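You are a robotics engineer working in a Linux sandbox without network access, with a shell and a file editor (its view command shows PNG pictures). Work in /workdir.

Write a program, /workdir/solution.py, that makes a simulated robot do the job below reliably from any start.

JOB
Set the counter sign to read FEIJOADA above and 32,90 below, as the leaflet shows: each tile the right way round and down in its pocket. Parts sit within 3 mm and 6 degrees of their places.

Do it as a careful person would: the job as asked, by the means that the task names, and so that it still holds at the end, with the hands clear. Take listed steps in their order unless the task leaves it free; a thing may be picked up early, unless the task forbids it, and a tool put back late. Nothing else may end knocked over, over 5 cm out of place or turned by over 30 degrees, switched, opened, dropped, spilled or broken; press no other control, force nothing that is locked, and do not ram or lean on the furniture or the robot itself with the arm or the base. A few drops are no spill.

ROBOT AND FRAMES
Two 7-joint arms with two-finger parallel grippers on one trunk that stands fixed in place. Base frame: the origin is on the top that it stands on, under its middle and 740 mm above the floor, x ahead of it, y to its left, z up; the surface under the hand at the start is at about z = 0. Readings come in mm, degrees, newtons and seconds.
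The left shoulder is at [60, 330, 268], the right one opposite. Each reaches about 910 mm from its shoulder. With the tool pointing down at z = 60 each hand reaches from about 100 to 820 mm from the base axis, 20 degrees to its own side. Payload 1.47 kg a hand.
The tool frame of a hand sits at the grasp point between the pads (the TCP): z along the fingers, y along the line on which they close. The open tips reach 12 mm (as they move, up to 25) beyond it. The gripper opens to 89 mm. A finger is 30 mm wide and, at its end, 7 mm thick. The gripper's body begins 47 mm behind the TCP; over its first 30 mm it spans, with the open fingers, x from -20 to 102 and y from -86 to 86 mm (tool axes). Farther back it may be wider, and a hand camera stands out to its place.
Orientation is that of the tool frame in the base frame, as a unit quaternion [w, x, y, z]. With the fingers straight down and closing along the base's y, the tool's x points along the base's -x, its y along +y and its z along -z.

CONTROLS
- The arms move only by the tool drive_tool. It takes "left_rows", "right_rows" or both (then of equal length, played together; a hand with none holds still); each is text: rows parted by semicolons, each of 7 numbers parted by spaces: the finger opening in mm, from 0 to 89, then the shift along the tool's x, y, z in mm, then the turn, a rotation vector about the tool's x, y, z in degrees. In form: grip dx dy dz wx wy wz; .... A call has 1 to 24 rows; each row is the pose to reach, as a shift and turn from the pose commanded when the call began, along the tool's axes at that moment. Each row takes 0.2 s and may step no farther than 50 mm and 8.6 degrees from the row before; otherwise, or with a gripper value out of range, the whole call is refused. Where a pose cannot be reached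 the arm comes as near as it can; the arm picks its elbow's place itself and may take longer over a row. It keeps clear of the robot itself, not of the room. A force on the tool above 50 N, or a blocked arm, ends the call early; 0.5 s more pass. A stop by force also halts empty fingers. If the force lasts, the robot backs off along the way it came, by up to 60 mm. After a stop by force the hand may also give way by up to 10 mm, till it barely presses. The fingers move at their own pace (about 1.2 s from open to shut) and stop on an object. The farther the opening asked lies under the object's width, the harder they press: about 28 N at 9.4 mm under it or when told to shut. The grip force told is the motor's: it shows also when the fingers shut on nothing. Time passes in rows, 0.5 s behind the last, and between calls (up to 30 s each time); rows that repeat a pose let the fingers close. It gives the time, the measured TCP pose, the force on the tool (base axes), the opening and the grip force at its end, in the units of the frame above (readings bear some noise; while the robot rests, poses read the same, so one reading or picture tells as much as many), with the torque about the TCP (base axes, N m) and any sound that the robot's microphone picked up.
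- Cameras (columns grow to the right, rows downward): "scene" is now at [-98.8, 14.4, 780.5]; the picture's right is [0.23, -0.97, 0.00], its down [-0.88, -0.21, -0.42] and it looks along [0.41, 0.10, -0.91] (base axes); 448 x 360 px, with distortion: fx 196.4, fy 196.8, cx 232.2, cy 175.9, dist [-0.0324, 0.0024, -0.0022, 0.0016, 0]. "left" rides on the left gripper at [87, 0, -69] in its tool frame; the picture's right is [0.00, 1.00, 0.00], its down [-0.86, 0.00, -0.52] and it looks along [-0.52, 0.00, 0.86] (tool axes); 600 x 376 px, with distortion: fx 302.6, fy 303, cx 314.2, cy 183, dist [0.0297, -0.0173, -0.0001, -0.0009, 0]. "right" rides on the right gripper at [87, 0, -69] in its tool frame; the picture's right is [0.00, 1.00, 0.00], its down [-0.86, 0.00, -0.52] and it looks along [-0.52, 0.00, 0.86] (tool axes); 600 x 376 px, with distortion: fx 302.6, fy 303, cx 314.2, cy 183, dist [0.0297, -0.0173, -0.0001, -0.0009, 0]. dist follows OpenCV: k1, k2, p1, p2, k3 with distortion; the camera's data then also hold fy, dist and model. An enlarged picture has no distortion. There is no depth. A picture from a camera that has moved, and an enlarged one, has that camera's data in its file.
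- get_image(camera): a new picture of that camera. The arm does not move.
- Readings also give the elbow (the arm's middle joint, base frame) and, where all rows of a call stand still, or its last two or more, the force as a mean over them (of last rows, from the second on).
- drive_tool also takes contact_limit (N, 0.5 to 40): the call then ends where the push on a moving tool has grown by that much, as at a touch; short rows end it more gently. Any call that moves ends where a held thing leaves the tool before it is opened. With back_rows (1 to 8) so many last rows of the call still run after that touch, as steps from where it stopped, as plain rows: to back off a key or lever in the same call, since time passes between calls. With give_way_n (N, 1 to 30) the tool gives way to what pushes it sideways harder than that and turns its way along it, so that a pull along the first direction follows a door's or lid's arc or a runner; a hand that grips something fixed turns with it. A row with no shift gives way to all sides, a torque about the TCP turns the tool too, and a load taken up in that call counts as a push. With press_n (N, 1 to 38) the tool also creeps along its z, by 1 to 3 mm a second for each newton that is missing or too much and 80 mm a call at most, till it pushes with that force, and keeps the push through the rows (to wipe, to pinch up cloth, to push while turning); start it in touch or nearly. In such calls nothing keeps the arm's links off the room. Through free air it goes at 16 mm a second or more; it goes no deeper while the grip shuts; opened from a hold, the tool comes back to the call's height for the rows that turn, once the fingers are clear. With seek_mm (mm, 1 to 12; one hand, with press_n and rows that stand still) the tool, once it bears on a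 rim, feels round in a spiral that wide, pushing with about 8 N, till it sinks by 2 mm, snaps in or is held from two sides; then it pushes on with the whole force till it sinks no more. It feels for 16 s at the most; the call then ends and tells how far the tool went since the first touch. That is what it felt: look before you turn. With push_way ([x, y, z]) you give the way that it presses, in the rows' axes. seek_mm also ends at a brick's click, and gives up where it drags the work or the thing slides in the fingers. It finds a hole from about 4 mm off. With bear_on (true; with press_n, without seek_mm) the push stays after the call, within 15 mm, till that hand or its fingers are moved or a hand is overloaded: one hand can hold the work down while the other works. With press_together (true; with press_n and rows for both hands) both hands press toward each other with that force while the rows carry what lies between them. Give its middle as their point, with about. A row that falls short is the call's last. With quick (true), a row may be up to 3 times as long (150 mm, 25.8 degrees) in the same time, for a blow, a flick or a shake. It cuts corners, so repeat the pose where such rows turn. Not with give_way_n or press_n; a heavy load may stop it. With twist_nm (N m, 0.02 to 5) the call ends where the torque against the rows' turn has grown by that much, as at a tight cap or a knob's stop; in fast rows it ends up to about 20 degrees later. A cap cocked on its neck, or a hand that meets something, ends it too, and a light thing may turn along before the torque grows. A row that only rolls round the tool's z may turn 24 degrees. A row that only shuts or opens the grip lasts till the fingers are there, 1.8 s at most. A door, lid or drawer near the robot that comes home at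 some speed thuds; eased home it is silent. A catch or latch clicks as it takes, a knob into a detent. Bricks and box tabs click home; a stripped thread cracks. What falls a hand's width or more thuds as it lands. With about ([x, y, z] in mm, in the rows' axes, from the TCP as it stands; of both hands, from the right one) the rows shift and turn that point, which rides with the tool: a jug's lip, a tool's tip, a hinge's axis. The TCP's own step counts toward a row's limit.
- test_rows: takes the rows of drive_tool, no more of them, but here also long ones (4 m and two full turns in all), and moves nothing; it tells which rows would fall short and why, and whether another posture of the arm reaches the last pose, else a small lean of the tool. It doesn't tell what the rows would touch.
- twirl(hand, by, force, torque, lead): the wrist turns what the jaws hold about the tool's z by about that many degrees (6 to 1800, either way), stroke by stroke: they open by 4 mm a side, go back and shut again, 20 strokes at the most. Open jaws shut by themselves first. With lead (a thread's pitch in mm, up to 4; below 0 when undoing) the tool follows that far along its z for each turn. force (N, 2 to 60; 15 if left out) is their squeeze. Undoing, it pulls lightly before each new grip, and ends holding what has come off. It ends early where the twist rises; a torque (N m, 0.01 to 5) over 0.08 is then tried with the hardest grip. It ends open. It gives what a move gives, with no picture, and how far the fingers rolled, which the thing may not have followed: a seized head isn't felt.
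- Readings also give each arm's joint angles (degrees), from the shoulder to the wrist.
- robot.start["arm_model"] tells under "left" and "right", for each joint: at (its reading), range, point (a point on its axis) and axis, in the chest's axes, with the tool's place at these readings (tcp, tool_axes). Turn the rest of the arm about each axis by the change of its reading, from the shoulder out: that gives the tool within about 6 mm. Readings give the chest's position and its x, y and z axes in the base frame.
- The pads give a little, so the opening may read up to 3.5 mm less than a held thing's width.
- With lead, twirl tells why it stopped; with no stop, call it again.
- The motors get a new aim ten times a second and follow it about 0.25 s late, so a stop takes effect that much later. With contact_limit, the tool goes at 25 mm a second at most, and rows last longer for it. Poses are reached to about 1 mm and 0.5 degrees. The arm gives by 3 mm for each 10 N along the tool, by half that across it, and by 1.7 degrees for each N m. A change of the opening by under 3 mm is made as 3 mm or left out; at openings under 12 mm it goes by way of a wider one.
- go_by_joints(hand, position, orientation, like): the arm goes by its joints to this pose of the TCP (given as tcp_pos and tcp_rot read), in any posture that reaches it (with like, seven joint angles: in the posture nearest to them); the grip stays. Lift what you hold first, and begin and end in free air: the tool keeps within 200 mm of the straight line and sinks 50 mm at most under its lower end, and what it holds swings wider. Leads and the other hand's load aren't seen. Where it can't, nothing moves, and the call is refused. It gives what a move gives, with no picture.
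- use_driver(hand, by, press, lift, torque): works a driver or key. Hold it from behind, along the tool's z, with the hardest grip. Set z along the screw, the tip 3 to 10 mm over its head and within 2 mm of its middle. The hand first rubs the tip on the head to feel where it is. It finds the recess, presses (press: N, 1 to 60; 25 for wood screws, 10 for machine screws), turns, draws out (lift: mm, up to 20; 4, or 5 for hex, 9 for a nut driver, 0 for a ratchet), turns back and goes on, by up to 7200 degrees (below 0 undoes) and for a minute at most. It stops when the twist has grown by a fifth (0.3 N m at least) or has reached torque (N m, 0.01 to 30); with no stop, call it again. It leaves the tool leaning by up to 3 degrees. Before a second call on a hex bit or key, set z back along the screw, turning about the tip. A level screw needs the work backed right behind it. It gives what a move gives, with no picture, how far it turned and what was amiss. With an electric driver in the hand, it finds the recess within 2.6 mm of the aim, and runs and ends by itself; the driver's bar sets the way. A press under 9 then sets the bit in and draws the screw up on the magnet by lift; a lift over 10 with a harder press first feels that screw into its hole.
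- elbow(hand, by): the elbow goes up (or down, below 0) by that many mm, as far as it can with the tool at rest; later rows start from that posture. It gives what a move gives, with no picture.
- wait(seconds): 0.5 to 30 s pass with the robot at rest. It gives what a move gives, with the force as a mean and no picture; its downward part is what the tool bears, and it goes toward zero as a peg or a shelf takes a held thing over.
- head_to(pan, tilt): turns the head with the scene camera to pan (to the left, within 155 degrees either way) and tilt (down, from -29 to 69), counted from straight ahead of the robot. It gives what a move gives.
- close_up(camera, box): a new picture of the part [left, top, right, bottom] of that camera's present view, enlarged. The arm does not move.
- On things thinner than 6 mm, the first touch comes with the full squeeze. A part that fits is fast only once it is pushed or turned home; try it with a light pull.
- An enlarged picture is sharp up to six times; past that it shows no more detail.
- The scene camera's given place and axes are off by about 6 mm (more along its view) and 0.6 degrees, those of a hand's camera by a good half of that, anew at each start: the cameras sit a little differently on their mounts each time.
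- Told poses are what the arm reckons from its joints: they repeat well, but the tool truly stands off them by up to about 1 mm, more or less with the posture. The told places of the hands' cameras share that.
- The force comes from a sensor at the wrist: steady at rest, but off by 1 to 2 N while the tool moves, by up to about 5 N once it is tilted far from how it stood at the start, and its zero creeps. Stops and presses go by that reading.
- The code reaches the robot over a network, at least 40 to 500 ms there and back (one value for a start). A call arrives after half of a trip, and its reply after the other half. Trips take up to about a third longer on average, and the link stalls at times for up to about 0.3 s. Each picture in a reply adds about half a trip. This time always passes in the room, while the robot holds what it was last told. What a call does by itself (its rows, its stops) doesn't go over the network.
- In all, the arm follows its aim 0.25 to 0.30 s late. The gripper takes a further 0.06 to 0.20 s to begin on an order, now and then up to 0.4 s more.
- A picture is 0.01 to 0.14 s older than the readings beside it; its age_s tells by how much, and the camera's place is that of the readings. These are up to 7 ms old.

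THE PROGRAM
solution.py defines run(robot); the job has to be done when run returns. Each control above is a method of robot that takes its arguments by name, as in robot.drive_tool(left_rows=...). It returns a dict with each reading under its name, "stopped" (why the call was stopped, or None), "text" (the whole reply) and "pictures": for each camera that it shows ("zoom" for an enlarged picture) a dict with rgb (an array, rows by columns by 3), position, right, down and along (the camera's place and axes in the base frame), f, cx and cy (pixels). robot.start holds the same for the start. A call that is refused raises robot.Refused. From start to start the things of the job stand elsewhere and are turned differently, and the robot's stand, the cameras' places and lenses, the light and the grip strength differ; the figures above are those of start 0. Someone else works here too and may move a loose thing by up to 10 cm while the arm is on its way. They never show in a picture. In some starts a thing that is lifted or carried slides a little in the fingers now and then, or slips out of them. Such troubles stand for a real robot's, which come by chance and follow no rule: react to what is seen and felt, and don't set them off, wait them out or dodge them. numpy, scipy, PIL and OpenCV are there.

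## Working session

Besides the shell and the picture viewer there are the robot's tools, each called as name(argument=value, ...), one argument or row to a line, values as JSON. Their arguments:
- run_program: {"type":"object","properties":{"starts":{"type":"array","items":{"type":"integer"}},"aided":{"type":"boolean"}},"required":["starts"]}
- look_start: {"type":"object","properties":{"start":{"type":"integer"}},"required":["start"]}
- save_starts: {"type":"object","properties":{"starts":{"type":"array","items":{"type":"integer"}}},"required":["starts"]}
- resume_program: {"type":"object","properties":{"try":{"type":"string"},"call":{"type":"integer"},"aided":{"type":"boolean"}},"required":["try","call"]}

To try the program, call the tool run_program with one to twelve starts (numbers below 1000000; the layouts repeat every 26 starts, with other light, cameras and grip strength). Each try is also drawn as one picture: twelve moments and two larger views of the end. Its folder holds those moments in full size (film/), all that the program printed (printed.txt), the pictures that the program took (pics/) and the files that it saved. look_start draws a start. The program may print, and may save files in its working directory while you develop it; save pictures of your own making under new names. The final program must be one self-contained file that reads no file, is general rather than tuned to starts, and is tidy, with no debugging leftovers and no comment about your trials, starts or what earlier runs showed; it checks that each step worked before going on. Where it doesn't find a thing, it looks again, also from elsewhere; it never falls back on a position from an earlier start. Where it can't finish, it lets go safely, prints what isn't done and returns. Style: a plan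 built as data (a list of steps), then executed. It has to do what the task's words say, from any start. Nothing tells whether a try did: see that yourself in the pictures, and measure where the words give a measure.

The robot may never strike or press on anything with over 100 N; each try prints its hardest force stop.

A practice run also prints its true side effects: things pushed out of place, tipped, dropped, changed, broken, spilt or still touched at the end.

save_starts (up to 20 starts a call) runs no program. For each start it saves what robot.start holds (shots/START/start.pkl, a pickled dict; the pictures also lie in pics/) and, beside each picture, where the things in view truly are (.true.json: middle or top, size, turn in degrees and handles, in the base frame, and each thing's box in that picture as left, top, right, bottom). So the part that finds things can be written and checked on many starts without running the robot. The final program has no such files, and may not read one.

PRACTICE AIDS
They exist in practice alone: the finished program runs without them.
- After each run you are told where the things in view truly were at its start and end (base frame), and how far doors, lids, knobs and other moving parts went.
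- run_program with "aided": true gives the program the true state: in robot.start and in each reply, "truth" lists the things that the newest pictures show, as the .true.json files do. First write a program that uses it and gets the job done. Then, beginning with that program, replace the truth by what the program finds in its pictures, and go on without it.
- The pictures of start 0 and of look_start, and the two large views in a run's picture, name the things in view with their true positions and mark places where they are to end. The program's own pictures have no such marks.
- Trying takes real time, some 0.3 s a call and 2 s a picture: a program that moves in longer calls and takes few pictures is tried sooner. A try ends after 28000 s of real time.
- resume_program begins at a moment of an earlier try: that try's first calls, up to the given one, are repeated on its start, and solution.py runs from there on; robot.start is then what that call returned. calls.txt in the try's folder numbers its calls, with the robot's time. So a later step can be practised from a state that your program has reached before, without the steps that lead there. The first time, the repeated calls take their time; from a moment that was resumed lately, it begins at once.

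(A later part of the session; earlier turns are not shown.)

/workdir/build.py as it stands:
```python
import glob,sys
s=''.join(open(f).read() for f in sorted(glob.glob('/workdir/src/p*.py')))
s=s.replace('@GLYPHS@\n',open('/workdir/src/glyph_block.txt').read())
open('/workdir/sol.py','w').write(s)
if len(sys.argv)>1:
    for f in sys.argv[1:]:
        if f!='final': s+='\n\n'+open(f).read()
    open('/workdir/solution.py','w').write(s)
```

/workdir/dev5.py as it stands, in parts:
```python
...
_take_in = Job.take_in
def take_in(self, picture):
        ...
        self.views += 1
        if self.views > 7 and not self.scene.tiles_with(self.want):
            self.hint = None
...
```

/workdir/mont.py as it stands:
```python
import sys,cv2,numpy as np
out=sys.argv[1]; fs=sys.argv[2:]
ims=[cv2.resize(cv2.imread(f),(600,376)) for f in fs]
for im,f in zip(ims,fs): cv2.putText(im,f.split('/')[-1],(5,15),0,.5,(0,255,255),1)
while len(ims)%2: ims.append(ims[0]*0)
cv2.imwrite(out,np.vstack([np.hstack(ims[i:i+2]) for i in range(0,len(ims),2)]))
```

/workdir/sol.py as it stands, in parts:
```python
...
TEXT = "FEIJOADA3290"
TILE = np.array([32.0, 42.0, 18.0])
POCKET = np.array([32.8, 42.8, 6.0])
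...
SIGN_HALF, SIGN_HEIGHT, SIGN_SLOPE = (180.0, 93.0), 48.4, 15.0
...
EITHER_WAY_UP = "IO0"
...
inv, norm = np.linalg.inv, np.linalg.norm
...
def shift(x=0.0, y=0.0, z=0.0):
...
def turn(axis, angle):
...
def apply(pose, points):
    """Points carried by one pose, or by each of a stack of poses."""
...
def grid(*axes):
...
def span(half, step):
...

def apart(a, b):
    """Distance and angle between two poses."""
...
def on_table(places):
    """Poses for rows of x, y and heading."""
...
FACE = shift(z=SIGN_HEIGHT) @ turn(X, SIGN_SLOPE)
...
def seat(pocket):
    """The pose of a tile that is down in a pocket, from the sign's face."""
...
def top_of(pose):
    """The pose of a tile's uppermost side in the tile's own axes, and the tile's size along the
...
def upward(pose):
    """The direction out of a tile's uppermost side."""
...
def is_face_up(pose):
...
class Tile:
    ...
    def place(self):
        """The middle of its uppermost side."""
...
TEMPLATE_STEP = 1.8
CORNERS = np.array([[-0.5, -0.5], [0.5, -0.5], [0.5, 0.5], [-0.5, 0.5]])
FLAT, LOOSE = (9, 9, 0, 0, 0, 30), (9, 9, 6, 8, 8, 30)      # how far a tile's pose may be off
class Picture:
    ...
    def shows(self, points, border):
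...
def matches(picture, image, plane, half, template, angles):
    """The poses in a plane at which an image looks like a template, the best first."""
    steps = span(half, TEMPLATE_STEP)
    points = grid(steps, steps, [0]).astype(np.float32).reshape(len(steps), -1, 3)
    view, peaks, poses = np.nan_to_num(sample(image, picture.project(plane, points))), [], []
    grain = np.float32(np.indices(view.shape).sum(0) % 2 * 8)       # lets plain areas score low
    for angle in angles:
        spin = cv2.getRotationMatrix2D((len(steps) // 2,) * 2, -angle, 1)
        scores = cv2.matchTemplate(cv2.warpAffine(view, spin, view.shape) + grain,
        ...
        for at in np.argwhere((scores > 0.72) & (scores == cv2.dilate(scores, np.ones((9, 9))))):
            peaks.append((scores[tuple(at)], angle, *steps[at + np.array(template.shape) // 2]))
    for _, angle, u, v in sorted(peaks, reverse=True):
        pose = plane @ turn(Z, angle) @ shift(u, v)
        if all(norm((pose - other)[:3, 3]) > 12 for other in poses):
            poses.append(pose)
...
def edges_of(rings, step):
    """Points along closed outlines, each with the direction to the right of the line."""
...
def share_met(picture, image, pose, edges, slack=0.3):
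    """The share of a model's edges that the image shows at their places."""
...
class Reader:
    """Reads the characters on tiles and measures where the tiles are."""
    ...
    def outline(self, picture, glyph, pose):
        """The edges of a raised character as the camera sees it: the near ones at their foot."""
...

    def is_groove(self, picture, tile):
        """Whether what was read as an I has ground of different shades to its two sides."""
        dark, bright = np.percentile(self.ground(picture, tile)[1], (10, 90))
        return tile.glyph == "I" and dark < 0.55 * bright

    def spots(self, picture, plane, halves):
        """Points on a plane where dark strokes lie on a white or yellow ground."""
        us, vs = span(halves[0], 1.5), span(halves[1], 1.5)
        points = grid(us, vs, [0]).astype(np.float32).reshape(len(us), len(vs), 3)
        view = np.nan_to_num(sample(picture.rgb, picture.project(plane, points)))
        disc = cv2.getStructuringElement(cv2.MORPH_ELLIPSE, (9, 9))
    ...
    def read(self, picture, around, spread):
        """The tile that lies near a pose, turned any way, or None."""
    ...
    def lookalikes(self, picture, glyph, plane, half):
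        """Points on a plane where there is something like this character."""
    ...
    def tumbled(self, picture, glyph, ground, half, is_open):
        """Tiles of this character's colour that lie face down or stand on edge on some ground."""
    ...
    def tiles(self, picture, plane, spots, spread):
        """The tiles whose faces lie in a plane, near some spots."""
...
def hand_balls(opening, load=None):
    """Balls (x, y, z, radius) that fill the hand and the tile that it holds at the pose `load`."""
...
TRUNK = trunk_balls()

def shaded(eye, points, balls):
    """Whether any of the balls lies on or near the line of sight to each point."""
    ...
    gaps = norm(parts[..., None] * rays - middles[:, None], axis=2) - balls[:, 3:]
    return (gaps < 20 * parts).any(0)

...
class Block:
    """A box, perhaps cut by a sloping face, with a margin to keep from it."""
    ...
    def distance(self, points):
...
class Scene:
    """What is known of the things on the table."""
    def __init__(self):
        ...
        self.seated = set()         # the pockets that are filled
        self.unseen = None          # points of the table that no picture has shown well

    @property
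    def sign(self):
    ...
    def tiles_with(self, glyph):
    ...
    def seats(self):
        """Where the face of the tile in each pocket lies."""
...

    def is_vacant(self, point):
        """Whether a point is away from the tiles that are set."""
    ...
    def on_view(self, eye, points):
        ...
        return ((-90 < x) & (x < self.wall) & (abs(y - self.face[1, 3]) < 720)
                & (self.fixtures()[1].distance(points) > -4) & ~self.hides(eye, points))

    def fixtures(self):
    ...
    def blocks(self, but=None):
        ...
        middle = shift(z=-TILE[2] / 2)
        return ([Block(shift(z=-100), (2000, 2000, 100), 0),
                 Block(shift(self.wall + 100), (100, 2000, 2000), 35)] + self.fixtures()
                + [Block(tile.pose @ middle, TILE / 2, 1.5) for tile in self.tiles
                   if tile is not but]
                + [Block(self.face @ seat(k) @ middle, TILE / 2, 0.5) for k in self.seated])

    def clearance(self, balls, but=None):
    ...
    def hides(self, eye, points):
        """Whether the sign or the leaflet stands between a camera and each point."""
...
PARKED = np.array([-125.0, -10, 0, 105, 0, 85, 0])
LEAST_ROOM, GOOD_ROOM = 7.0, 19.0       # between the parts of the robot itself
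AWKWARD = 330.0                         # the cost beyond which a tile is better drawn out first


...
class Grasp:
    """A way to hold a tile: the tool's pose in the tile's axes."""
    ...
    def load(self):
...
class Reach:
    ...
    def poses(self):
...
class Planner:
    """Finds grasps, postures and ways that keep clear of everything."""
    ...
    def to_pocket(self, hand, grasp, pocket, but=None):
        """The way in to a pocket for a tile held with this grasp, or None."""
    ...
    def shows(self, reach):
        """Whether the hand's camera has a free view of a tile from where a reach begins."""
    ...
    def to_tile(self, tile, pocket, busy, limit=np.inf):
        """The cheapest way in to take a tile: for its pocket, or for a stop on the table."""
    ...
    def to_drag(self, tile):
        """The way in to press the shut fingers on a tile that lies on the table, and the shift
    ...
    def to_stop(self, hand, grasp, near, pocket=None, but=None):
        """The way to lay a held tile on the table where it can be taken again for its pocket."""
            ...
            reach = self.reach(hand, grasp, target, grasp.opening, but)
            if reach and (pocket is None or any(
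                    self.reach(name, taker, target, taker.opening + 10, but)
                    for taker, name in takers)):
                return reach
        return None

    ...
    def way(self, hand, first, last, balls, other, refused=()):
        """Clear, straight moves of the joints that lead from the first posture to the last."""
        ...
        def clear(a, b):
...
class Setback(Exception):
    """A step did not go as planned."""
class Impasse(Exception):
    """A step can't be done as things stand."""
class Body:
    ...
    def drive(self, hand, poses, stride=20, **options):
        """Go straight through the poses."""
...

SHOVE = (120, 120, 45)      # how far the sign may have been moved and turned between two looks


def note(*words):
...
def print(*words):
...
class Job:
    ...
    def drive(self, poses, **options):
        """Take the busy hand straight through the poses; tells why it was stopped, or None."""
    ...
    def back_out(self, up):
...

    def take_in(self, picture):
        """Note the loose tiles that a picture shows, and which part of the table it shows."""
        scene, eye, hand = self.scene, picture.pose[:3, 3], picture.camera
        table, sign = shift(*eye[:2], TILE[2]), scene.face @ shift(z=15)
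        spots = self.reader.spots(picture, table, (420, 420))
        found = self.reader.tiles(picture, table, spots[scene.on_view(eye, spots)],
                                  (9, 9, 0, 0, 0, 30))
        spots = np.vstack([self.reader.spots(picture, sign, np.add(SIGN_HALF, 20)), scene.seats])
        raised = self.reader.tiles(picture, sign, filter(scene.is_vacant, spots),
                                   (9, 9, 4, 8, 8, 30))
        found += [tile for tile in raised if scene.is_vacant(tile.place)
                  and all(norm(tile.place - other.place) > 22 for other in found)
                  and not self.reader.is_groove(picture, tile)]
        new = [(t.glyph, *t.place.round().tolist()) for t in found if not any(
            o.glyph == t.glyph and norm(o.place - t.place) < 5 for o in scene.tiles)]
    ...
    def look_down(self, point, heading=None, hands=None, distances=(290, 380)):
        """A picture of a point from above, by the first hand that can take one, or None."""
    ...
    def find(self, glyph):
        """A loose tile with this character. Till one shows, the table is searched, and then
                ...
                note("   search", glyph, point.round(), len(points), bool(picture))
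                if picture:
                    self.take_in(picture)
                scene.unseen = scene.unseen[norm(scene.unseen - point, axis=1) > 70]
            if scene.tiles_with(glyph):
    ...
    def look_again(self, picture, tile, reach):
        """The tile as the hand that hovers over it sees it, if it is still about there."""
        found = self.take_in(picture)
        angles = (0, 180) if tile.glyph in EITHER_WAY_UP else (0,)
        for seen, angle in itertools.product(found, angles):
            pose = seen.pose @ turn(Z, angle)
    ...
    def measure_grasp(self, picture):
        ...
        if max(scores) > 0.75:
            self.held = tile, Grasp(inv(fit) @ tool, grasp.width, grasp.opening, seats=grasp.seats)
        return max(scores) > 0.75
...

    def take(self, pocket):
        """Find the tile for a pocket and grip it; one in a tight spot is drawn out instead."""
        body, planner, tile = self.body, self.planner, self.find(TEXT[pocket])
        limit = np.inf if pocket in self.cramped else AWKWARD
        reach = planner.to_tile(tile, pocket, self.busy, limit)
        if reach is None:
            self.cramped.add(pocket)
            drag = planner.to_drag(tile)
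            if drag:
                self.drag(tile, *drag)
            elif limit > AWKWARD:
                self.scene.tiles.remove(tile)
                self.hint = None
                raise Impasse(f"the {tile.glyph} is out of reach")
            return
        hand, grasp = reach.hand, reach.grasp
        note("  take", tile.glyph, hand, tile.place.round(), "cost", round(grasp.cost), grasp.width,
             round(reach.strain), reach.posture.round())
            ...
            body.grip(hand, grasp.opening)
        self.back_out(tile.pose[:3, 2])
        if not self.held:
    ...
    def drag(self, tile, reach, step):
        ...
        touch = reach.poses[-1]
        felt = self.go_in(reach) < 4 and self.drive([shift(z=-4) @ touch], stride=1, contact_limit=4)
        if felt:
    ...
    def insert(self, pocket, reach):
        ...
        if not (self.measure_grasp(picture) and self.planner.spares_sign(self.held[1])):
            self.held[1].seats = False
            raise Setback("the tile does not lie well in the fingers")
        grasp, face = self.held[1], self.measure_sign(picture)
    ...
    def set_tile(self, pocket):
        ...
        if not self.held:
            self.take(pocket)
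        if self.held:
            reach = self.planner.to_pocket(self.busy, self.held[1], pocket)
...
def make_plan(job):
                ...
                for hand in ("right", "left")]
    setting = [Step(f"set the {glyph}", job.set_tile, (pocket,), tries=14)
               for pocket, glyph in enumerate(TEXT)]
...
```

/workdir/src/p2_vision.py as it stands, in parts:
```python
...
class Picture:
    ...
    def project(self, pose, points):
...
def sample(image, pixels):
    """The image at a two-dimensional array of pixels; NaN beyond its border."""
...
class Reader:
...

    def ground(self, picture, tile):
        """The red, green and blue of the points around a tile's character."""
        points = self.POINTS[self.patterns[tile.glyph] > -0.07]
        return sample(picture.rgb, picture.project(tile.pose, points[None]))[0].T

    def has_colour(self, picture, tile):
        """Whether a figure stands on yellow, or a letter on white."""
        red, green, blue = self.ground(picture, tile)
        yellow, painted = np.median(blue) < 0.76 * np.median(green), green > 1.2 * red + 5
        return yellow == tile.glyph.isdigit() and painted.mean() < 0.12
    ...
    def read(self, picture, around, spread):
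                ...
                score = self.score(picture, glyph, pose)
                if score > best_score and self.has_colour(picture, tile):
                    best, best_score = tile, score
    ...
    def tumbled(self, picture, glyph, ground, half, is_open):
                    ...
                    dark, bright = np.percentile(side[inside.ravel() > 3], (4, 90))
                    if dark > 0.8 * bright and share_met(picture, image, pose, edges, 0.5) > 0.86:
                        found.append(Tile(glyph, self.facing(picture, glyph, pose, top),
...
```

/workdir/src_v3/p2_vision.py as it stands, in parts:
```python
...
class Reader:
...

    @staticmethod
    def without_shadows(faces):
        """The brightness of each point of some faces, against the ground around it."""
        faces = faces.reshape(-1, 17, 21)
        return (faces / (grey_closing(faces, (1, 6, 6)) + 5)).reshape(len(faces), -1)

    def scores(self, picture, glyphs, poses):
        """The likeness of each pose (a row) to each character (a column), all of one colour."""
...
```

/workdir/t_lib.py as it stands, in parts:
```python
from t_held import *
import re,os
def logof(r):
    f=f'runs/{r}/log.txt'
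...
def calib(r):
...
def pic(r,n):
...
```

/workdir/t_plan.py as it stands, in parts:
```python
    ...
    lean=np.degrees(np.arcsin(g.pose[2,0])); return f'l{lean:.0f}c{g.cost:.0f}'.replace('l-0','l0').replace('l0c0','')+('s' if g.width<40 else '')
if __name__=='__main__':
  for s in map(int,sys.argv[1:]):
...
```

```bash
cd /workdir; cat > ed.py <<'E'
import glob
def sub(*a):
    old,new=a[-2:]
    hits=[(f,open(f).read()) for f in glob.glob('/workdir/src/p*.py')]; hits=[(f,s) for f,s in hits if old in s]
    if len(hits)!=1 or hits[0][1].count(old)!=1:
        print('FAILED',[(f,s.count(old)) for f,s in hits],old[:200]); return
    open(hits[0][0],'w').write(hits[0][1].replace(old,new))
E
python3 - <<'E'
from ed import sub
sub('''        self.unseen = None          # points of the table that no picture has shown well
''','''        self.unseen = None          # points of the table that no picture has shown well
        self.slack = 0.0            # by how much the margins are cut, for a tile in a tight spot
''')
sub('''        return ([Block(shift(z=-100), (2000, 2000, 100), 0),
                 Block(shift(self.wall + 100), (100, 2000, 2000), 35)] + self.fixtures()
                + [Block(tile.pose @ middle, TILE / 2, 1.5) for tile in self.tiles
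                   if tile is not but]
                + [Block(self.face @ seat(k) @ middle, TILE / 2, 0.5) for k in self.seated])
''','''        loose = self.fixtures() + [Block(tile.pose @ middle, TILE / 2, 1.5)
                                   for tile in self.tiles if tile is not but]
        return ([Block(shift(z=-100), (2000, 2000, 100), 0),
                 Block(shift(self.wall + 100), (100, 2000, 2000), 35)]
                + [replace(block, margin=block.margin - self.slack) for block in loose]
                + [Block(self.face @ seat(k) @ middle, TILE / 2, 0.5) for k in self.seated])
''')
sub('''    def is_vacant(self, point):''','''    def on_sign(self, point):
        """Whether a point is over the sign's face, and away from the tiles that are set."""
        over = (abs(apply(inv(self.face), point)[:2]) < np.add(SIGN_HALF, 20)).all()
        return over and self.is_vacant(point)

    def is_vacant(self, point):''')
sub('''                & (self.fixtures()[1].distance(points) > -4) & ~self.hides(eye, points))''','''                & (self.fixtures()[1].distance(points) > -4) & ~self.hides(eye, points)
                & ~shaded(eye, points, TRUNK, 0))''')
sub('''def shaded(eye, points, balls):''','''def shaded(eye, points, balls, margin=20):''')
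sub('(gaps < 20 * parts)','(gaps < margin * parts)')

# ---- job
sub('''    def take_in(self, picture):
        """Note the loose tiles that a picture shows, and which part of the table it shows."""
        scene, eye, hand = self.scene, picture.pose[:3, 3], picture.camera
        table, sign = shift(*eye[:2], TILE[2]), scene.face @ shift(z=15)
        spots = self.reader.spots(picture, table, (420, 420))
        found = self.reader.tiles(picture, table, spots[scene.on_view(eye, spots)],
                                  (9, 9, 0, 0, 0, 30))
        spots = np.vstack([self.reader.spots(picture, sign, np.add(SIGN_HALF, 20)), scene.seats])
        raised = self.reader.tiles(picture, sign, filter(scene.is_vacant, spots),
                                   (9, 9, 4, 8, 8, 30))
        found += [tile for tile in raised if scene.is_vacant(tile.place)
                  and all(norm(tile.place - other.place) > 22 for other in found)
                  and not self.reader.is_groove(picture, tile)]
''','''    def tiles_in(self, picture, wanted=None):
        """The loose tiles that a picture shows on the table and on the sign. A wanted one that is
        not among them is looked for more closely, and then as a tumbled one."""
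        scene, reader, eye, found = self.scene, self.reader, picture.pose[:3, 3], []

        def on_view(point):
            return scene.on_view(eye, point[None])[0]

        def add(tiles, is_open):
            for tile in filter(None, tiles):
                if (is_open(tile.place) and not reader.is_false_i(picture, tile)
                        and all(norm(tile.place - other.place) > 22 for other in found)):
                    found.append(tile)

        def lacking():
            return wanted and all(tile.glyph != wanted for tile in found)

        grounds = ((shift(*eye[:2]), TILE[2], 420, FLAT, on_view),
                   (scene.face, TILE[2] - POCKET[2] / 2, 200, LOOSE, scene.on_sign))
        for ground, height, half, spread, is_open in grounds:
            plane = ground @ shift(z=height)
            spots = np.vstack([reader.spots(picture, plane, half), scene.seats])
            add(reader.tiles(picture, plane, filter(is_open, spots), spread), is_open)
        for tile in scene.tiles_with(wanted):
            if lacking() and tile.place[2] > TILE[2] + 3 and is_face_up(tile.pose):
                add([reader.read(picture, tile.pose, LOOSE)], scene.is_vacant)
        for ground, height, half, spread, is_open in grounds:
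            if lacking():
                plane = ground @ shift(z=height)
                spots = reader.lookalikes(picture, wanted, plane, half)
                add(reader.tiles(picture, plane, filter(is_open, spots), spread), is_open)
        for ground, _, half, _, is_open in grounds:
            if lacking():
                add(reader.tumbled(picture, wanted, ground, half, is_open), is_open)
        return found

    def take_in(self, picture, wanted=None):
        """Note the loose tiles that a picture shows, and which part of the table it shows."""
        scene, eye, hand = self.scene, picture.pose[:3, 3], picture.camera
        found = self.tiles_in(picture, wanted)
''')
sub("new = [(t.glyph, *t.place.round().tolist()) for","new = [(t.glyph, *t.place.round().tolist(), float(round(t.pose[2, 2], 1))) for")
sub('''                if picture:
                    self.take_in(picture)
''','''                if picture:
                    self.take_in(picture, glyph)
''')
sub('''        found = self.take_in(picture)
        angles = (0, 180) if tile.glyph in EITHER_WAY_UP else (0,)
''','''        found = self.take_in(picture, tile.glyph)
        angles = (0,) if is_face_up(tile.pose) and tile.glyph not in EITHER_WAY_UP else (0, 180)
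''')
sub('''            self.held = tile, Grasp(inv(fit) @ tool, grasp.width, grasp.opening, seats=grasp.seats)''','''            self.held = tile, replace(grasp, pose=inv(fit) @ tool)''')
sub('''            self.held[1].seats = False
''','''            self.held = self.held[0], replace(self.held[1], seats=False)
''')
sub('''            self.take_in(picture)
            raise Setback("the tile does not sit''','''            self.take_in(picture, TEXT[pocket])
            raise Setback("the tile does not sit''')
sub('''    def take(self, pocket):
        """Find the tile for a pocket and grip it; one in a tight spot is drawn out instead."""
        body, planner, tile = self.body, self.planner, self.find(TEXT[pocket])
        limit = np.inf if pocket in self.cramped else AWKWARD
        reach = planner.to_tile(tile, pocket, self.busy, limit)
        if reach is None:
            self.cramped.add(pocket)
            drag = planner.to_drag(tile)
            if drag:
                self.drag(tile, *drag)
            elif limit > AWKWARD:
                self.scene.tiles.remove(tile)
                self.hint = None
                raise Impasse(f"the {tile.glyph} is out of reach")
            return
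        hand, grasp = reach.hand, reach.grasp
''','''    def fetch(self, pocket):
        """Find the tile for a pocket and take it. One in a tight spot is drawn out instead, or
        else looked at from close by, or else gone for with less room to spare."""
        scene, planner, tile = self.scene, self.planner, self.find(TEXT[pocket])
        for limit, scene.slack in EFFORTS[pocket in self.cramped:]:
            if scene.slack and tile.sharpness < 1.2:
                picture = self.look_down(tile.place, distances=(190, 230))
                if picture and self.take_in(picture, tile.glyph) and tile not in scene.tiles:
                    return
                tile.sharpness = 1.2
            reach = planner.to_tile(tile, pocket, self.busy, limit)
            if reach:
                return self.take(tile, pocket, reach)
            self.cramped.add(pocket)
            drag = planner.to_drag(tile)
            if drag:
                return self.drag(tile, *drag)
        scene.tiles.remove(tile)
        self.hint = None
        raise Impasse(f"the {tile.glyph} is out of reach")

    def take(self, tile, pocket, reach):
        """Go to a tile, look at it again, grip it and lift it."""
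        body, planner, hand, grasp = self.body, self.planner, reach.hand, reach.grasp
''')
sub('self.back_out(tile.pose[:3, 2])','self.back_out(upward(tile.pose))')
sub('''            self.take(pocket)
''','''            try:
                self.fetch(pocket)
            finally:
                self.scene.slack = 0.0
''')
sub('''SHOVE = (120, 120, 45)      # how far the sign may have been moved and turned between two looks
''','''SHOVE = (120, 120, 45)      # how far the sign may have been moved and turned between two looks
EFFORTS = ((330, 0), (np.inf, 0), (np.inf, 3), (np.inf, 7))     # a grasp's cost limit, and slack
''')
sub('''AWKWARD = 330.0                         # the cost beyond which a tile is better drawn out first
''','')
sub('self.drive([shift(z=-4) @ touch], stride=1, contact_limit=4)','self.drive([shift(z=-7) @ touch], stride=1, contact_limit=4)')
sub('tries=14)','tries=20)')
sub('''    def spots(self, picture, plane, halves):
        """Points on a plane where dark strokes lie on a white or yellow ground."""
        us, vs = span(halves[0], 1.5), span(halves[1], 1.5)
        points = grid(us, vs, [0]).astype(np.float32).reshape(len(us), len(vs), 3)
''','''    def spots(self, picture, plane, half):
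        """Points on a plane where dark strokes lie on a white or yellow ground."""
        points = square(half, 1.5)
''')
sub('''    steps = span(half, TEMPLATE_STEP)
    points = grid(steps, steps, [0]).astype(np.float32).reshape(len(steps), -1, 3)
''','''    points, middle = square(half, TEMPLATE_STEP), np.array(template.shape) // 2
''')
sub('(len(steps) // 2,) * 2','(len(view) // 2,) * 2')
sub('''*steps[at + np.array(template.shape) // 2]))
    for _, angle, u, v in sorted(peaks, reverse=True):
        pose = plane @ turn(Z, angle) @ shift(u, v)
''','''*points[tuple(at + middle)]))
    for _, angle, *point in sorted(peaks, reverse=True):
        pose = plane @ turn(Z, angle) @ shift(*point)
''')
sub('''def apart(a, b):''','''def square(half, step):
    """Rows and columns of points on a plane."""
    steps = span(half, step)
    return grid(steps, steps, [0]).astype(np.float32).reshape(len(steps), -1, 3)


def apart(a, b):''')
sub('''    def is_groove(self, picture, tile):
        """Whether what was read as an I has ground of different shades to its two sides."""
        dark, bright = np.percentile(self.ground(picture, tile)[1], (10, 90))
        return tile.glyph == "I" and dark < 0.55 * bright
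''','''    def is_false_i(self, picture, tile):
        """Whether what was read as an I is some other dark stripe, without a tile's outline."""
        if tile.glyph != "I" or not is_face_up(tile.pose):
            return False
        dark, bright = np.percentile(self.ground(picture, tile)[1], (10, 90))
        border = edges_of([CORNERS[::-1] * TILE[:2]], 2.5)
        met = share_met(picture, picture.blue, tile.pose, border, 0.6)
        ILOG.append((tile.place.round(), round(dark / bright, 2), round(met, 2)))
        return False
''')
E
python3 build.py; cat > t_i.py <<'E'
from t_lib import *
import sol,pickle,time,ast
from builtins import print
sol.ILOG=ILOG=[]
L=pickle.load(open('layouts.pkl','rb'))
class J(Job):
    def __init__(s): s.reader=Reader()
job=J()
for r in sys.argv[1:]:
    M,truth=calib(r); l=L[int(r.split('start')[1])%26]; sc=job.scene=Scene(); sc.face=on_table(truth)@FACE; sc.leaflet=on_table(l['leaflet']); sc.wall=truth[0]+470
    I=[np.array(t[1:3]) for t in l['tiles'] if t[0]=='I']+[sc.seats[2][:2]]+[np.array(c[0][:2]) for m in re.findall(r'TRUE I (.*)',logof(r)) for c in ast.literal_eval(m)]
    for f in files(r):
        p=load(f,M); ILOG.clear(); found=job.tiles_in(p,'I')
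        for pl,u,m in ILOG: print('T' if norm(np.array(I)-pl[:2],axis=1).min()<9 else 'F',m,u,r[4:],f.split('/')[-1],pl,flush=True)
        for t in found:
            if not is_face_up(t.pose) and not r.startswith('022'): print('B',r,f,t.place.round(),flush=True)
E
(python3 t_i.py 022_start11 022_start13 021_start25 > /tmp/i1.txt 2>&1 &  python3 t_i.py 022_start16 022_start22 021_start27 021_start42 > /tmp/i2.txt 2>&1; wait); cat /tmp/i1.txt /tmp/i2.txt > /tmp/i.txt; grep -c ^T /tmp/i.txt; grep ^T /tmp/i.txt | sort -k2,2n | head -14;  grep ^T /tmp/i.txt | sort -k3,3n | head -6; grep -c ^F /tmp/i.txt; grep ^F /tmp/i.txt | sort -k2,2nr | head -40; grep -v "^[TF]" /tmp/i.txt | head -20
```

```text
Still running in the background as job /tmp/bash_jobs.1000/b5c611f25103 (pid 6659).
```

```bash
cat /tmp/bash_jobs.1000/b5c611f25103/stdout /tmp/bash_jobs.1000/b5c611f25103/stderr
```

```text
193
T 0.0 0.33 start11 473_left.png [330. 203.  70.]
T 0.0 0.4 start11 729_right.png [324. 214.  66.]
T 0.0 0.42 start13 506_right.png [324. 116.  66.]
T 0.0 0.42 start22 432_left.png [328. 309.  67.]
T 0.0 0.43 start11 546_right.png [329. 216.  68.]
T 0.0 0.43 start22 432_left.png [331. 311.  66.]
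T 0.0 0.46 start27 103_left.png [320. 310.  66.]
T 0.0 0.83 start11 106_right.png [567. 480.  18.]
T 0.04 0.81 start11 114_right.png [567. 480.  18.]
T 0.05 0.3 start11 461_left.png [320. 203.  66.]
T 0.07 0.32 start13 819_left.png [318. 116.  66.]
T 0.09 0.76 start27 234_left.png [327. 309.  66.]
T 0.09 nan start16 200_right.png [418. 368.  18.]
T 0.14 0.64 start27 359_left.png [332. 311.  66.]
T 0.09 nan start16 200_right.png [418. 368.  18.]
T 0.34 0.15 start42 459_left.png [327. 113.  63.]
T 0.29 0.16 start42 459_left.png [327. 110.  66.]
T 0.77 0.17 start16 964_right.png [324. 110.  66.]
T 0.82 0.17 start16 964_right.png [324. 111.  62.]
T 0.64 0.22 start16 707_right.png [326. 110.  64.]
174
F 0.29 0.45 start11 308_left.png [317.  96.  66.]
F 0.27 0.42 start11 308_left.png [320. 170.  73.]
F 0.27 0.88 start27 333_left.png [310. 310.  64.]
F 0.25 0.38 start25 310_left.png [279.  98.  68.]
F 0.25 0.43 start25 238_left.png [278. 101.  69.]
F 0.25 0.48 start13 297_left.png [318. -12.  66.]
F 0.21 0.38 start22 432_left.png [328. 383.  67.]
F 0.21 0.41 start22 424_left.png [328. 383.  67.]
F 0.2 0.28 start25 373_left.png [203. 111.  43.]
F 0.2 0.29 start16 750_left.png [323. 128.  84.]
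F 0.2 0.29 start25 264_right.png [269.  63.  66.]
F 0.2 0.4 start22 650_right.png [263. 254.  48.]
F 0.2 0.72 start25 186_left.png [262. 241. 122.]
F 0.18 0.27 start13 476_left.png [253.  56.  43.]
F 0.14 0.21 start11 673_left.png [327.  65.  79.]
F 0.14 0.45 start11 673_left.png [323. 170.  72.]
F 0.12 0.39 start25 339_left.png [280. 271.  71.]
F 0.12 0.43 start42 333_left.png [315.  75.  84.]
F 0.12 0.45 start11 308_left.png [315.  57.  61.]
F 0.11 0.26 start13 146_right.png [312. 148.  99.]
F 0.11 0.28 start22 432_left.png [319. 238.  62.]
F 0.09 0.32 start16 926_left.png [323. 121.  92.]
F 0.09 0.46 start11 673_left.png [319. 246.  65.]
F 0.07 0.25 start11 461_left.png [256. 158.  40.]
F 0.07 0.39 start11 070_right.png [332. 216.  69.]
F 0.07 0.39 start13 396_left.png [243.  84.  47.]
F 0.07 0.41 start13 726_right.png [402. 143.  79.]
F 0.07 0.45 start13 532_right.png [328. -97.  70.]
F 0.07 0.46 start11 846_left.png [334.  46.  70.]
F 0.07 0.49 start13 532_right.png [328. -64.  71.]
F 0.05 0.28 start11 461_left.png [329. 198.  72.]
F 0.05 0.39 start11 089_right.png [332. 258.  65.]
F 0.05 0.4 start25 047_left.png [282. 344.  69.]
F 0.05 0.5 start11 299_left.png [264.  49.  51.]
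F 0.04 0.21 start11 647_right.png [369. 227.  85.]
F 0.04 0.26 start25 159_right.png [269. 216.  66.]
F 0.04 0.34 start13 210_right.png [314. 110. 101.]
F 0.04 0.38 start13 891_right.png [265. -50.  52.]
F 0.04 0.42 start16 640_right.png [263.  81.  47.]
F 0.04 0.45 start11 308_left.png [314.  18.  61.]
B 021_start25 runs/021_start25/pics/018_right.png [211. 242.  67.]
B 021_start25 runs/021_start25/pics/027_right.png [207. 108.  53.]
B 021_start25 runs/021_start25/pics/038_left.png [210. 243.  68.]
B 021_start25 runs/021_start25/pics/038_left.png [207. 154.  54.]
B 021_start25 runs/021_start25/pics/047_left.png [211. 108.  66.]
B 021_start25 runs/021_start25/pics/056_left.png [280. 260.  84.]
B 021_start25 runs/021_start25/pics/056_left.png [279. 226.  82.]
B 021_start25 runs/021_start25/pics/198_left.png [204. 208.  48.]
B 021_start25 runs/021_start25/pics/238_left.png [206. 247.  60.]
B 021_start25 runs/021_start25/pics/238_left.png [205. 209.  52.]
B 021_start25 runs/021_start25/pics/245_left.png [205. 209.  52.]
B 021_start25 runs/021_start25/pics/264_right.png [206. 206.  51.]
B 021_start25 runs/021_start25/pics/264_right.png [207. 113.  51.]
B 021_start25 runs/021_start25/pics/272_right.png [206. 206.  49.]
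B 021_start25 runs/021_start25/pics/301_left.png [208. 206.  59.]
B 021_start25 runs/021_start25/pics/301_left.png [205. 152.  46.]
B 021_start25 runs/021_start25/pics/310_left.png [208. 207.  59.]
B 021_start25 runs/021_start25/pics/459_left.png [212. 153.  46.]
B 021_start27 runs/021_start27/pics/046_left.png [260. 195.  66.]
B 021_start27 runs/021_start27/pics/118_left.png [259. 286.  58.]
```

```bash
cd /workdir; grep "^T.* 18\.\]" /tmp/i.txt | sort -k2,2n | head -20; grep -c "^T.* 18\.\]" /tmp/i.txt; grep "^F.* 18\.\]" /tmp/i.txt; grep "^T" /tmp/i.txt | grep -v " 18\.\]" | awk '{print $2}' | sort -n | tr '\n' ' '; grep -c ^B /tmp/i.txt; grep ^B /tmp/i.txt | grep -v start25 | cut -c1-100; python3 mont.py view/a.png runs/021_start25/pics/056_left.png runs/021_start27/pics/046_left.png runs/022_start11/pics/106_right.png runs/021_start25/pics/301_left.png
```

```text
T 0.0 0.83 start11 106_right.png [567. 480.  18.]
T 0.04 0.81 start11 114_right.png [567. 480.  18.]
T 0.09 nan start16 200_right.png [418. 368.  18.]
T 0.2 0.98 start11 642_right.png [569. 482.  18.]
T 0.21 0.98 start11 655_right.png [570. 482.  18.]
T 0.38 0.45 start13 503_right.png [429. 157.  18.]
T 0.38 0.96 start11 871_left.png [570. 480.  18.]
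T 0.41 0.41 start13 660_left.png [431. 155.  18.]
T 0.41 0.97 start11 736_right.png [569. 482.  18.]
T 0.43 0.41 start13 732_right.png [429. 156.  18.]
T 0.43 0.44 start13 353_left.png [429. 155.  18.]
T 0.48 0.43 start13 331_left.png [429. 155.  18.]
T 0.5 0.95 start22 147_left.png [416. 607.  18.]
T 0.5 0.95 start42 127_left.png [420. 368.  18.]
T 0.52 0.42 start13 506_right.png [429. 157.  18.]
T 0.52 0.94 start11 841_left.png [572. 483.  18.]
T 0.57 0.96 start22 127_left.png [416. 606.  18.]
T 0.57 0.97 start11 196_right.png [568. 481.  18.]
T 0.57 0.97 start11 721_right.png [569. 481.  18.]
T 0.57 0.97 start22 167_left.png [414. 607.  18.]
55
F 0.0 0.53 start11 249_left.png [-83.  -6.  18.]
0.0 0.0 0.0 0.0 0.0 0.0 0.0 0.05 0.07 0.09 0.14 0.16 0.18 0.21 0.25 0.25 0.27 0.29 0.3 0.32 0.34 0.36 0.38 0.38 0.38 0.39 0.39 0.39 0.43 0.43 0.43 0.43 0.43 0.43 0.45 0.46 0.5 0.5 0.52 0.52 0.52 0.54 0.55 0.55 0.55 0.55 0.57 0.59 0.59 0.61 0.61 0.62 0.62 0.64 0.64 0.64 0.64 0.64 0.66 0.68 0.68 0.68 0.68 0.68 0.7 0.7 0.7 0.7 0.71 0.71 0.71 0.71 0.71 0.71 0.71 0.71 0.71 0.71 0.73 0.73 0.73 0.75 0.77 0.77 0.77 0.77 0.77 0.77 0.77 0.77 0.79 0.79 0.79 0.79 0.79 0.79 0.8 0.82 0.82 0.82 0.84 0.84 0.88 0.88 0.88 0.89 0.91 0.91 0.93 0.93 0.93 0.95 0.96 0.96 0.96 0.98 1.0 1.0 1.0 1.0 1.0 1.0 1.0 1.0 1.0 1.0 1.0 1.0 1.0 1.0 1.0 1.0 1.0 1.0 1.0 1.0 1.0 1.0 36
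B 021_start27 runs/021_start27/pics/046_left.png [260. 195.  66.]
B 021_start27 runs/021_start27/pics/118_left.png [259. 286.  58.]
B 021_start27 runs/021_start27/pics/135_left.png [259. 286.  57.]
B 021_start27 runs/021_start27/pics/149_left.png [259. 246.  57.]
B 021_start27 runs/021_start27/pics/149_left.png [257. 283.  49.]
B 021_start27 runs/021_start27/pics/164_left.png [259. 245.  57.]
B 021_start27 runs/021_start27/pics/178_left.png [257. 243.  50.]
B 021_start27 runs/021_start27/pics/194_left.png [257. 284.  46.]
B 021_start27 runs/021_start27/pics/194_left.png [257. 243.  48.]
B 021_start27 runs/021_start27/pics/208_left.png [257. 187.  53.]
B 021_start27 runs/021_start27/pics/208_left.png [258. 281.  49.]
B 021_start27 runs/021_start27/pics/208_left.png [256. 243.  46.]
B 021_start27 runs/021_start27/pics/220_left.png [258. 281.  50.]
B 021_start27 runs/021_start27/pics/234_left.png [257. 147.  53.]
B 021_start27 runs/021_start27/pics/248_left.png [256. 147.  53.]
B 021_start42 runs/021_start42/pics/352_right.png [258.  55.  59.]
B 021_start42 runs/021_start42/pics/359_right.png [258.  55.  59.]
B 021_start42 runs/021_start42/pics/373_right.png [257.   1.  56.]
```

View /workdir/view/a.png

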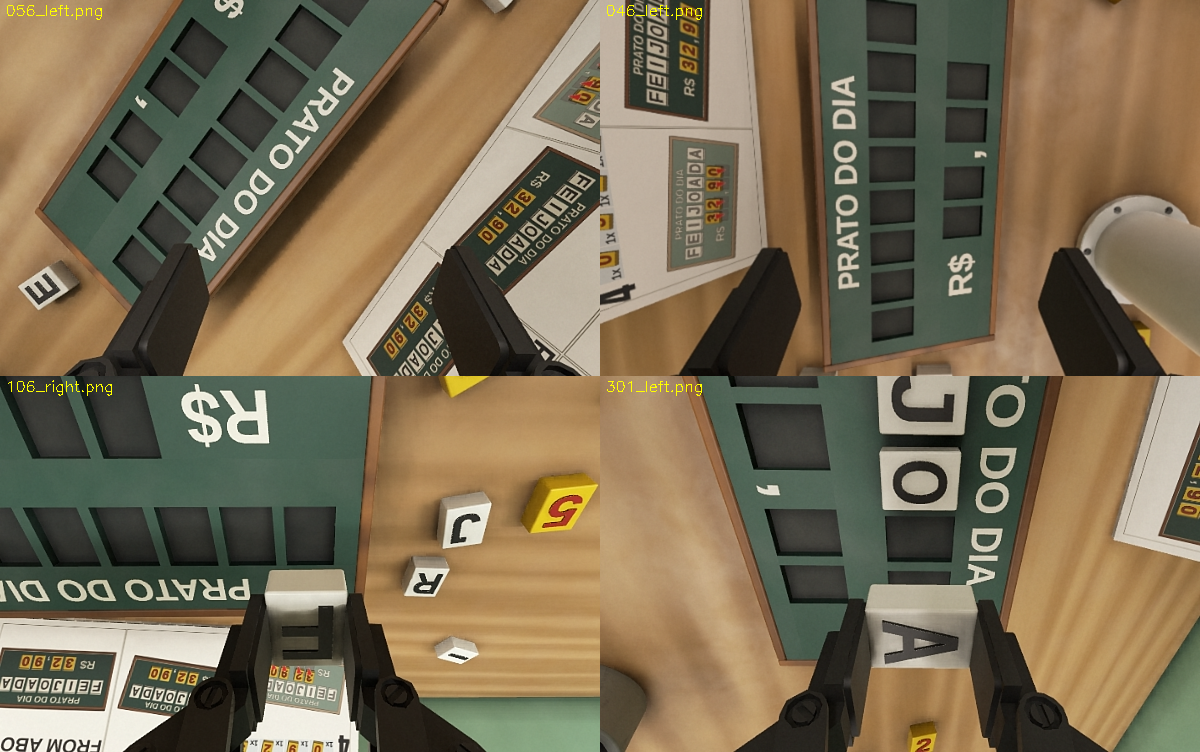

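```bash
cd /workdir; python3 - <<'E'
from ed import sub
s=open('src/p2_vision.py').read()
a=s.index('    def is_false_i'); b=s.index('    def spots(')
s=s[:a]+'''    @staticmethod
    def is_stripe(picture, tile):
        """Whether what was read as an I is just a dark stripe, with no tile's outline round it."""
        border = edges_of([CORNERS[::-1] * TILE[:2]], 2.5)
        return tile.glyph == "I" and share_met(picture, picture.blue, tile.pose, border, 0.6) < 0.32

'''+s[b:]
open('src/p2_vision.py','w').write(s)
sub('''    def ground(self, picture, tile):
        """The red, green and blue of the points around a tile's character."""
        points = self.POINTS[self.patterns[tile.glyph] > -0.07]
        return sample(picture.rgb, picture.project(tile.pose, points[None]))[0].T

''','')
sub('''        red, green, blue = self.ground(picture, tile)
''','''        ground = self.POINTS[self.patterns[tile.glyph] > -0.07]
        red, green, blue = sample(picture.rgb, picture.project(tile.pose, ground[None]))[0].T
''')
sub('''                if score > best_score and self.has_colour(picture, tile):''','''                if (score > best_score and self.has_colour(picture, tile)
                        and not self.is_stripe(picture, tile)):''')
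sub('''                if (is_open(tile.place) and not reader.is_false_i(picture, tile)
                        and all(norm(tile.place - other.place) > 22 for other in found)):
''','''                if is_open(tile.place) and all(norm(tile.place - old.place) > 22 for old in found):
''')
sub('''                    if dark > 0.8 * bright and share_met(picture, image, pose, edges, 0.5) > 0.86:''','''                    if (dark > max(0.8 * bright, 85)
                            and share_met(picture, image, pose, edges, 0.5) > 0.86):''')
E
python3 build.py; export OMP_NUM_THREADS=1 OPENBLAS_NUM_THREADS=1; cat > t_roll.py <<'E'
from t_plan import *
from builtins import print
def lean(r): return round(np.degrees(np.arccos(-r.poses[-1][2,2])))
def play(s,glyph,pose,pocket):
    sc=scene_of(s); P=Planner(arms,sc); busy='left'; txt=f'{s} {glyph} {Tile(glyph,pose).place.round()}:'; t0=time.time()
    for k in range(pocket): sc.tiles.remove(sc.tiles_with(TEXT[k])[0]); sc.seated.add(k)
    t=sc.tiles_with(glyph)[0]; t.pose=pose; cramped=0
    for it in range(6):
        r=d=None
        for limit,sc.slack in EFFORTS[cramped:]:
            r=P.to_tile(t,pocket,busy,limit)
            if r: break
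            cramped=1; d=P.to_drag(t)
            if d: break
        sl=f'~{sc.slack}' if sc.slack else ''; sc.slack=0
        if d: txt+=f' DRAG{sl}{d[1][:2].round()}'; t.pose=shift(*d[1])@t.pose; busy=d[0].hand; continue
        if not r: txt+=' NONE'; break
        busy=r.hand; sc.tiles.remove(t); txt+=f' {busy[0].upper()}{sl} c{r.grasp.cost:.0f} l{lean(r)} s{r.strain:.0f}'
        p=P.to_pocket(busy,r.grasp,pocket)
        if p: txt+=' SET'; break
        p=P.to_stop(busy,r.grasp,t.place,pocket)
        w=P.way(busy,r.posture,p.posture,hand_balls(r.grasp.width,r.grasp.load),PARKED)
        t=Tile(glyph,p.target); sc.tiles.append(t); txt+=f' >{t.place.round()} up{t.pose[2,2]:.0f} l{lean(p)} s{p.strain:.0f} w{w and len(w)};'
    print(txt,f'{time.time()-t0:.0f}s',flush=True)
def lying(x,y,yaw,rest):
    top,size=top_of(rest); return on_table([x,y,yaw])@shift(z=size[2])@inv(top)
DOWN,SIDE,END=turn(X,180),turn(Y,90),turn(X,90)
if __name__=='__main__':
  for s,g,x,y,w,rest in [(11,'E',146,195,-178,DOWN),(11,'J',378,426,-70,SIDE),(11,'D',379,-170,-118,SIDE),(11,'3',155,290,115,DOWN),(11,'2',176,149,100,SIDE),(13,'A',98,49,42,DOWN),(13,'0',140,-45,-67,DOWN),(16,'J',123,11,-91,DOWN),(16,'A',84,-79,-128,DOWN),(16,'0',75,-140,-12,DOWN),(22,'F',435,255,29,SIDE),(22,'I',357,537,175,DOWN),(22,'J',189,401,117,DOWN),(22,'O',174,119,-172,SIDE),(22,'O',174,119,8,END),(22,'D',231,-129,-167,DOWN),(13,'I',430,156,82,np.eye(4))]:
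    play(s,g,lying(x,y,w,rest),TEXT.index(g))
E
timeout 560 python3 t_roll.py
```

```text
11 E [146. 195.  18.]: L c18 l24 s24 >[450. 510.  32.] up-0 l66 s21 w3; L c0 l30 s31 >[450. 510.  18.] up1 l60 s43 w3; L c0 l0 s0 SET 2s
11 J [378. 426.  32.]: L c0 l0 s0 >[450. 510.  32.] up0 l0 s0 w1; L c0 l30 s5 >[450. 510.  18.] up1 l60 s43 w2; L c0 l0 s0 SET 1s
11 D [ 379. -170.   32.]: L c0 l30 s14 >[ 450. -210.   18.] up1 l60 s51 w2; L c0 l0 s0 SET 1s
11 3 [155. 290.  18.]: DRAG[ -19. -108.] L c18 l24 s0 >[450. 510.  32.] up-0 l66 s21 w2; L c0 l30 s31 >[450. 510.  18.] up1 l60 s43 w3; L c19 l15 s11 SET 4s
11 2 [176. 149.  32.]: L c19 l15 s31 >[130.  70.  32.] up0 l15 s19 w1; L c18 l24 s14 >[130.  30.  18.] up1 l66 s34 w2; R c47 l15 s19 SET 2s
13 A [98. 49. 18.]: R c18 l24 s8 >[ 250. -230.   32.] up-0 l66 s52 w3; R c0 l30 s48 >[ 290. -230.   18.] up1 l60 s49 w1; R c0 l0 s14 SET 5s
13 0 [140. -45.  18.]: L c0 l30 s2 >[ 410. -350.   32.] up-0 l60 s142 w2; R c0 l30 s20 >[ 370. -230.   18.] up1 l60 s49 w2; R c0 l0 s0 SET 6s
16 J [123.  11.  18.]: R c18 l36 s60 >[130.  50.  32.] up-0 l54 s46 w2; R c18 l36 s458 >[130.  10.  18.] up1 l54 s48 w2; L c19 l15 s16 SET 2s
16 A [ 84. -79.  18.]: R c48 l36 s56 >[130.  50.  42.] up-0 l54 s45 w2; R c18 l36 s296 >[130.  10.  18.] up1 l54 s48 w2; R c19 l15 s14 SET 5s
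16 0 [  75. -140.   18.]: R c18 l24 s32 >[ 370. -230.   32.] up-0 l66 s32 w3; R c18 l24 s27 >[ 370. -230.   18.] up1 l66 s61 w2; R c0 l0 s0 SET 4s
22 F [435. 255.  32.]: L c28 l0 s0 >[130.  10.  32.] up0 l0 s0 w2; L c0 l30 s31 >[170.  10.  18.] up1 l60 s92 w3; R c19 l15 s58 SET 2s
22 I [357. 537.  18.]: L c30 l30 s11 >[450. 610.  42.] up-0 l60 s49 w2; L c0 l30 s12 >[450. 610.  18.] up1 l60 s49 w2; L c0 l0 s0 SET 1s
22 J [189. 401.  18.]: L~3 c105 l30 s83 >[250. 530.  18.] up-1 l30 s74 w1; L c0 l30 s10 >[250. 530.  32.] up-0 l60 s40 w2; L c0 l30 s76 >[250. 530.  18.] up1 l60 s41 w2; L c0 l0 s2 SET 3s
22 O [174. 119.  32.]: L c0 l30 s43 >[130.  10.  18.] up1 l60 s33 w2; L c19 l15 s16 SET 1s
22 O [174. 119.  42.]: L c0 l0 s15 >[130.  10.  42.] up0 l0 s0 w1; L c0 l30 s31 >[130.  10.  18.] up1 l60 s33 w3; L c19 l15 s19 SET 1s
22 D [ 231. -129.   18.]: R c0 l30 s8 >[170. -30.  32.] up-0 l60 s91 w2; L c0 l30 s3 >[170. -30.  18.] up1 l60 s28 w1; L c0 l0 s0 SET 3s
13 I [430. 156.  18.]: L~7 c49 l15 s12 >[530. 330.  18.] up1 l15 s14 w2; L c0 l0 s0 SET 7s
```

```bash
cd /workdir; python3 - <<'E'
from ed import sub
sub('''            if reach and (pocket is None or any(
                    self.reach(name, taker, target, taker.opening + 10, but)
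                    for taker, name in takers)):
                return reach
''','''            again = (self.reach(name, taker, target, taker.opening + 10, but)
                     for taker, name in takers)
            if reach and (pocket is None or any(way and way.strain < 150 for way in again)):
                return reach
''')
s=open('dev5.py').read()
s=s.replace('def take_in(self, picture):\n    found = _take_in(self, picture)','def take_in(self, picture, wanted=None):\n    found = _take_in(self, picture, wanted)').replace('self.views > 7','self.views > 10')
open('dev5.py','w').write(s)
E
python3 build.py dev5.py; export OMP_NUM_THREADS=1; timeout 300 python3 t_roll.py | cut -c1-200 | sed -n 5,10p
```

```text
11 2 [176. 149.  32.]: L c19 l15 s31 >[130.  70.  32.] up0 l15 s19 w1; L c18 l24 s14 >[130. -10.  18.] up1 l66 s28 w2; R c19 l15 s19 SET 2s
13 A [98. 49. 18.]: R c18 l24 s8 >[ 250. -230.   32.] up-0 l66 s52 w3; R c0 l30 s48 >[ 290. -230.   18.] up1 l60 s49 w1; R c0 l0 s14 SET 5s
13 0 [140. -45.  18.]: L c0 l30 s2 >[ 410. -350.   32.] up-0 l60 s142 w2; R c0 l30 s20 >[ 370. -230.   18.] up1 l60 s49 w2; R c0 l0 s0 SET 6s
16 J [123.  11.  18.]: R c18 l36 s60 >[130. -70.  32.] up-0 l54 s42 w1; L c0 l30 s46 >[130. -70.  18.] up1 l60 s29 w2; L c0 l0 s0 SET 2s
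16 A [ 84. -79.  18.]: R c48 l36 s56 >[130. -70.  42.] up-0 l54 s42 w2; L c18 l36 s46 >[130.  10.  18.] up1 l54 s36 w2; R c19 l15 s14 SET 6s
16 0 [  75. -140.   18.]: R c18 l36 s23 >[ 370. -230.   32.] up-0 l54 s31 wNone; R c18 l24 s27 >[ 370. -230.   18.] up1 l66 s61 w2; R c0 l0 s0 SET 4s
```

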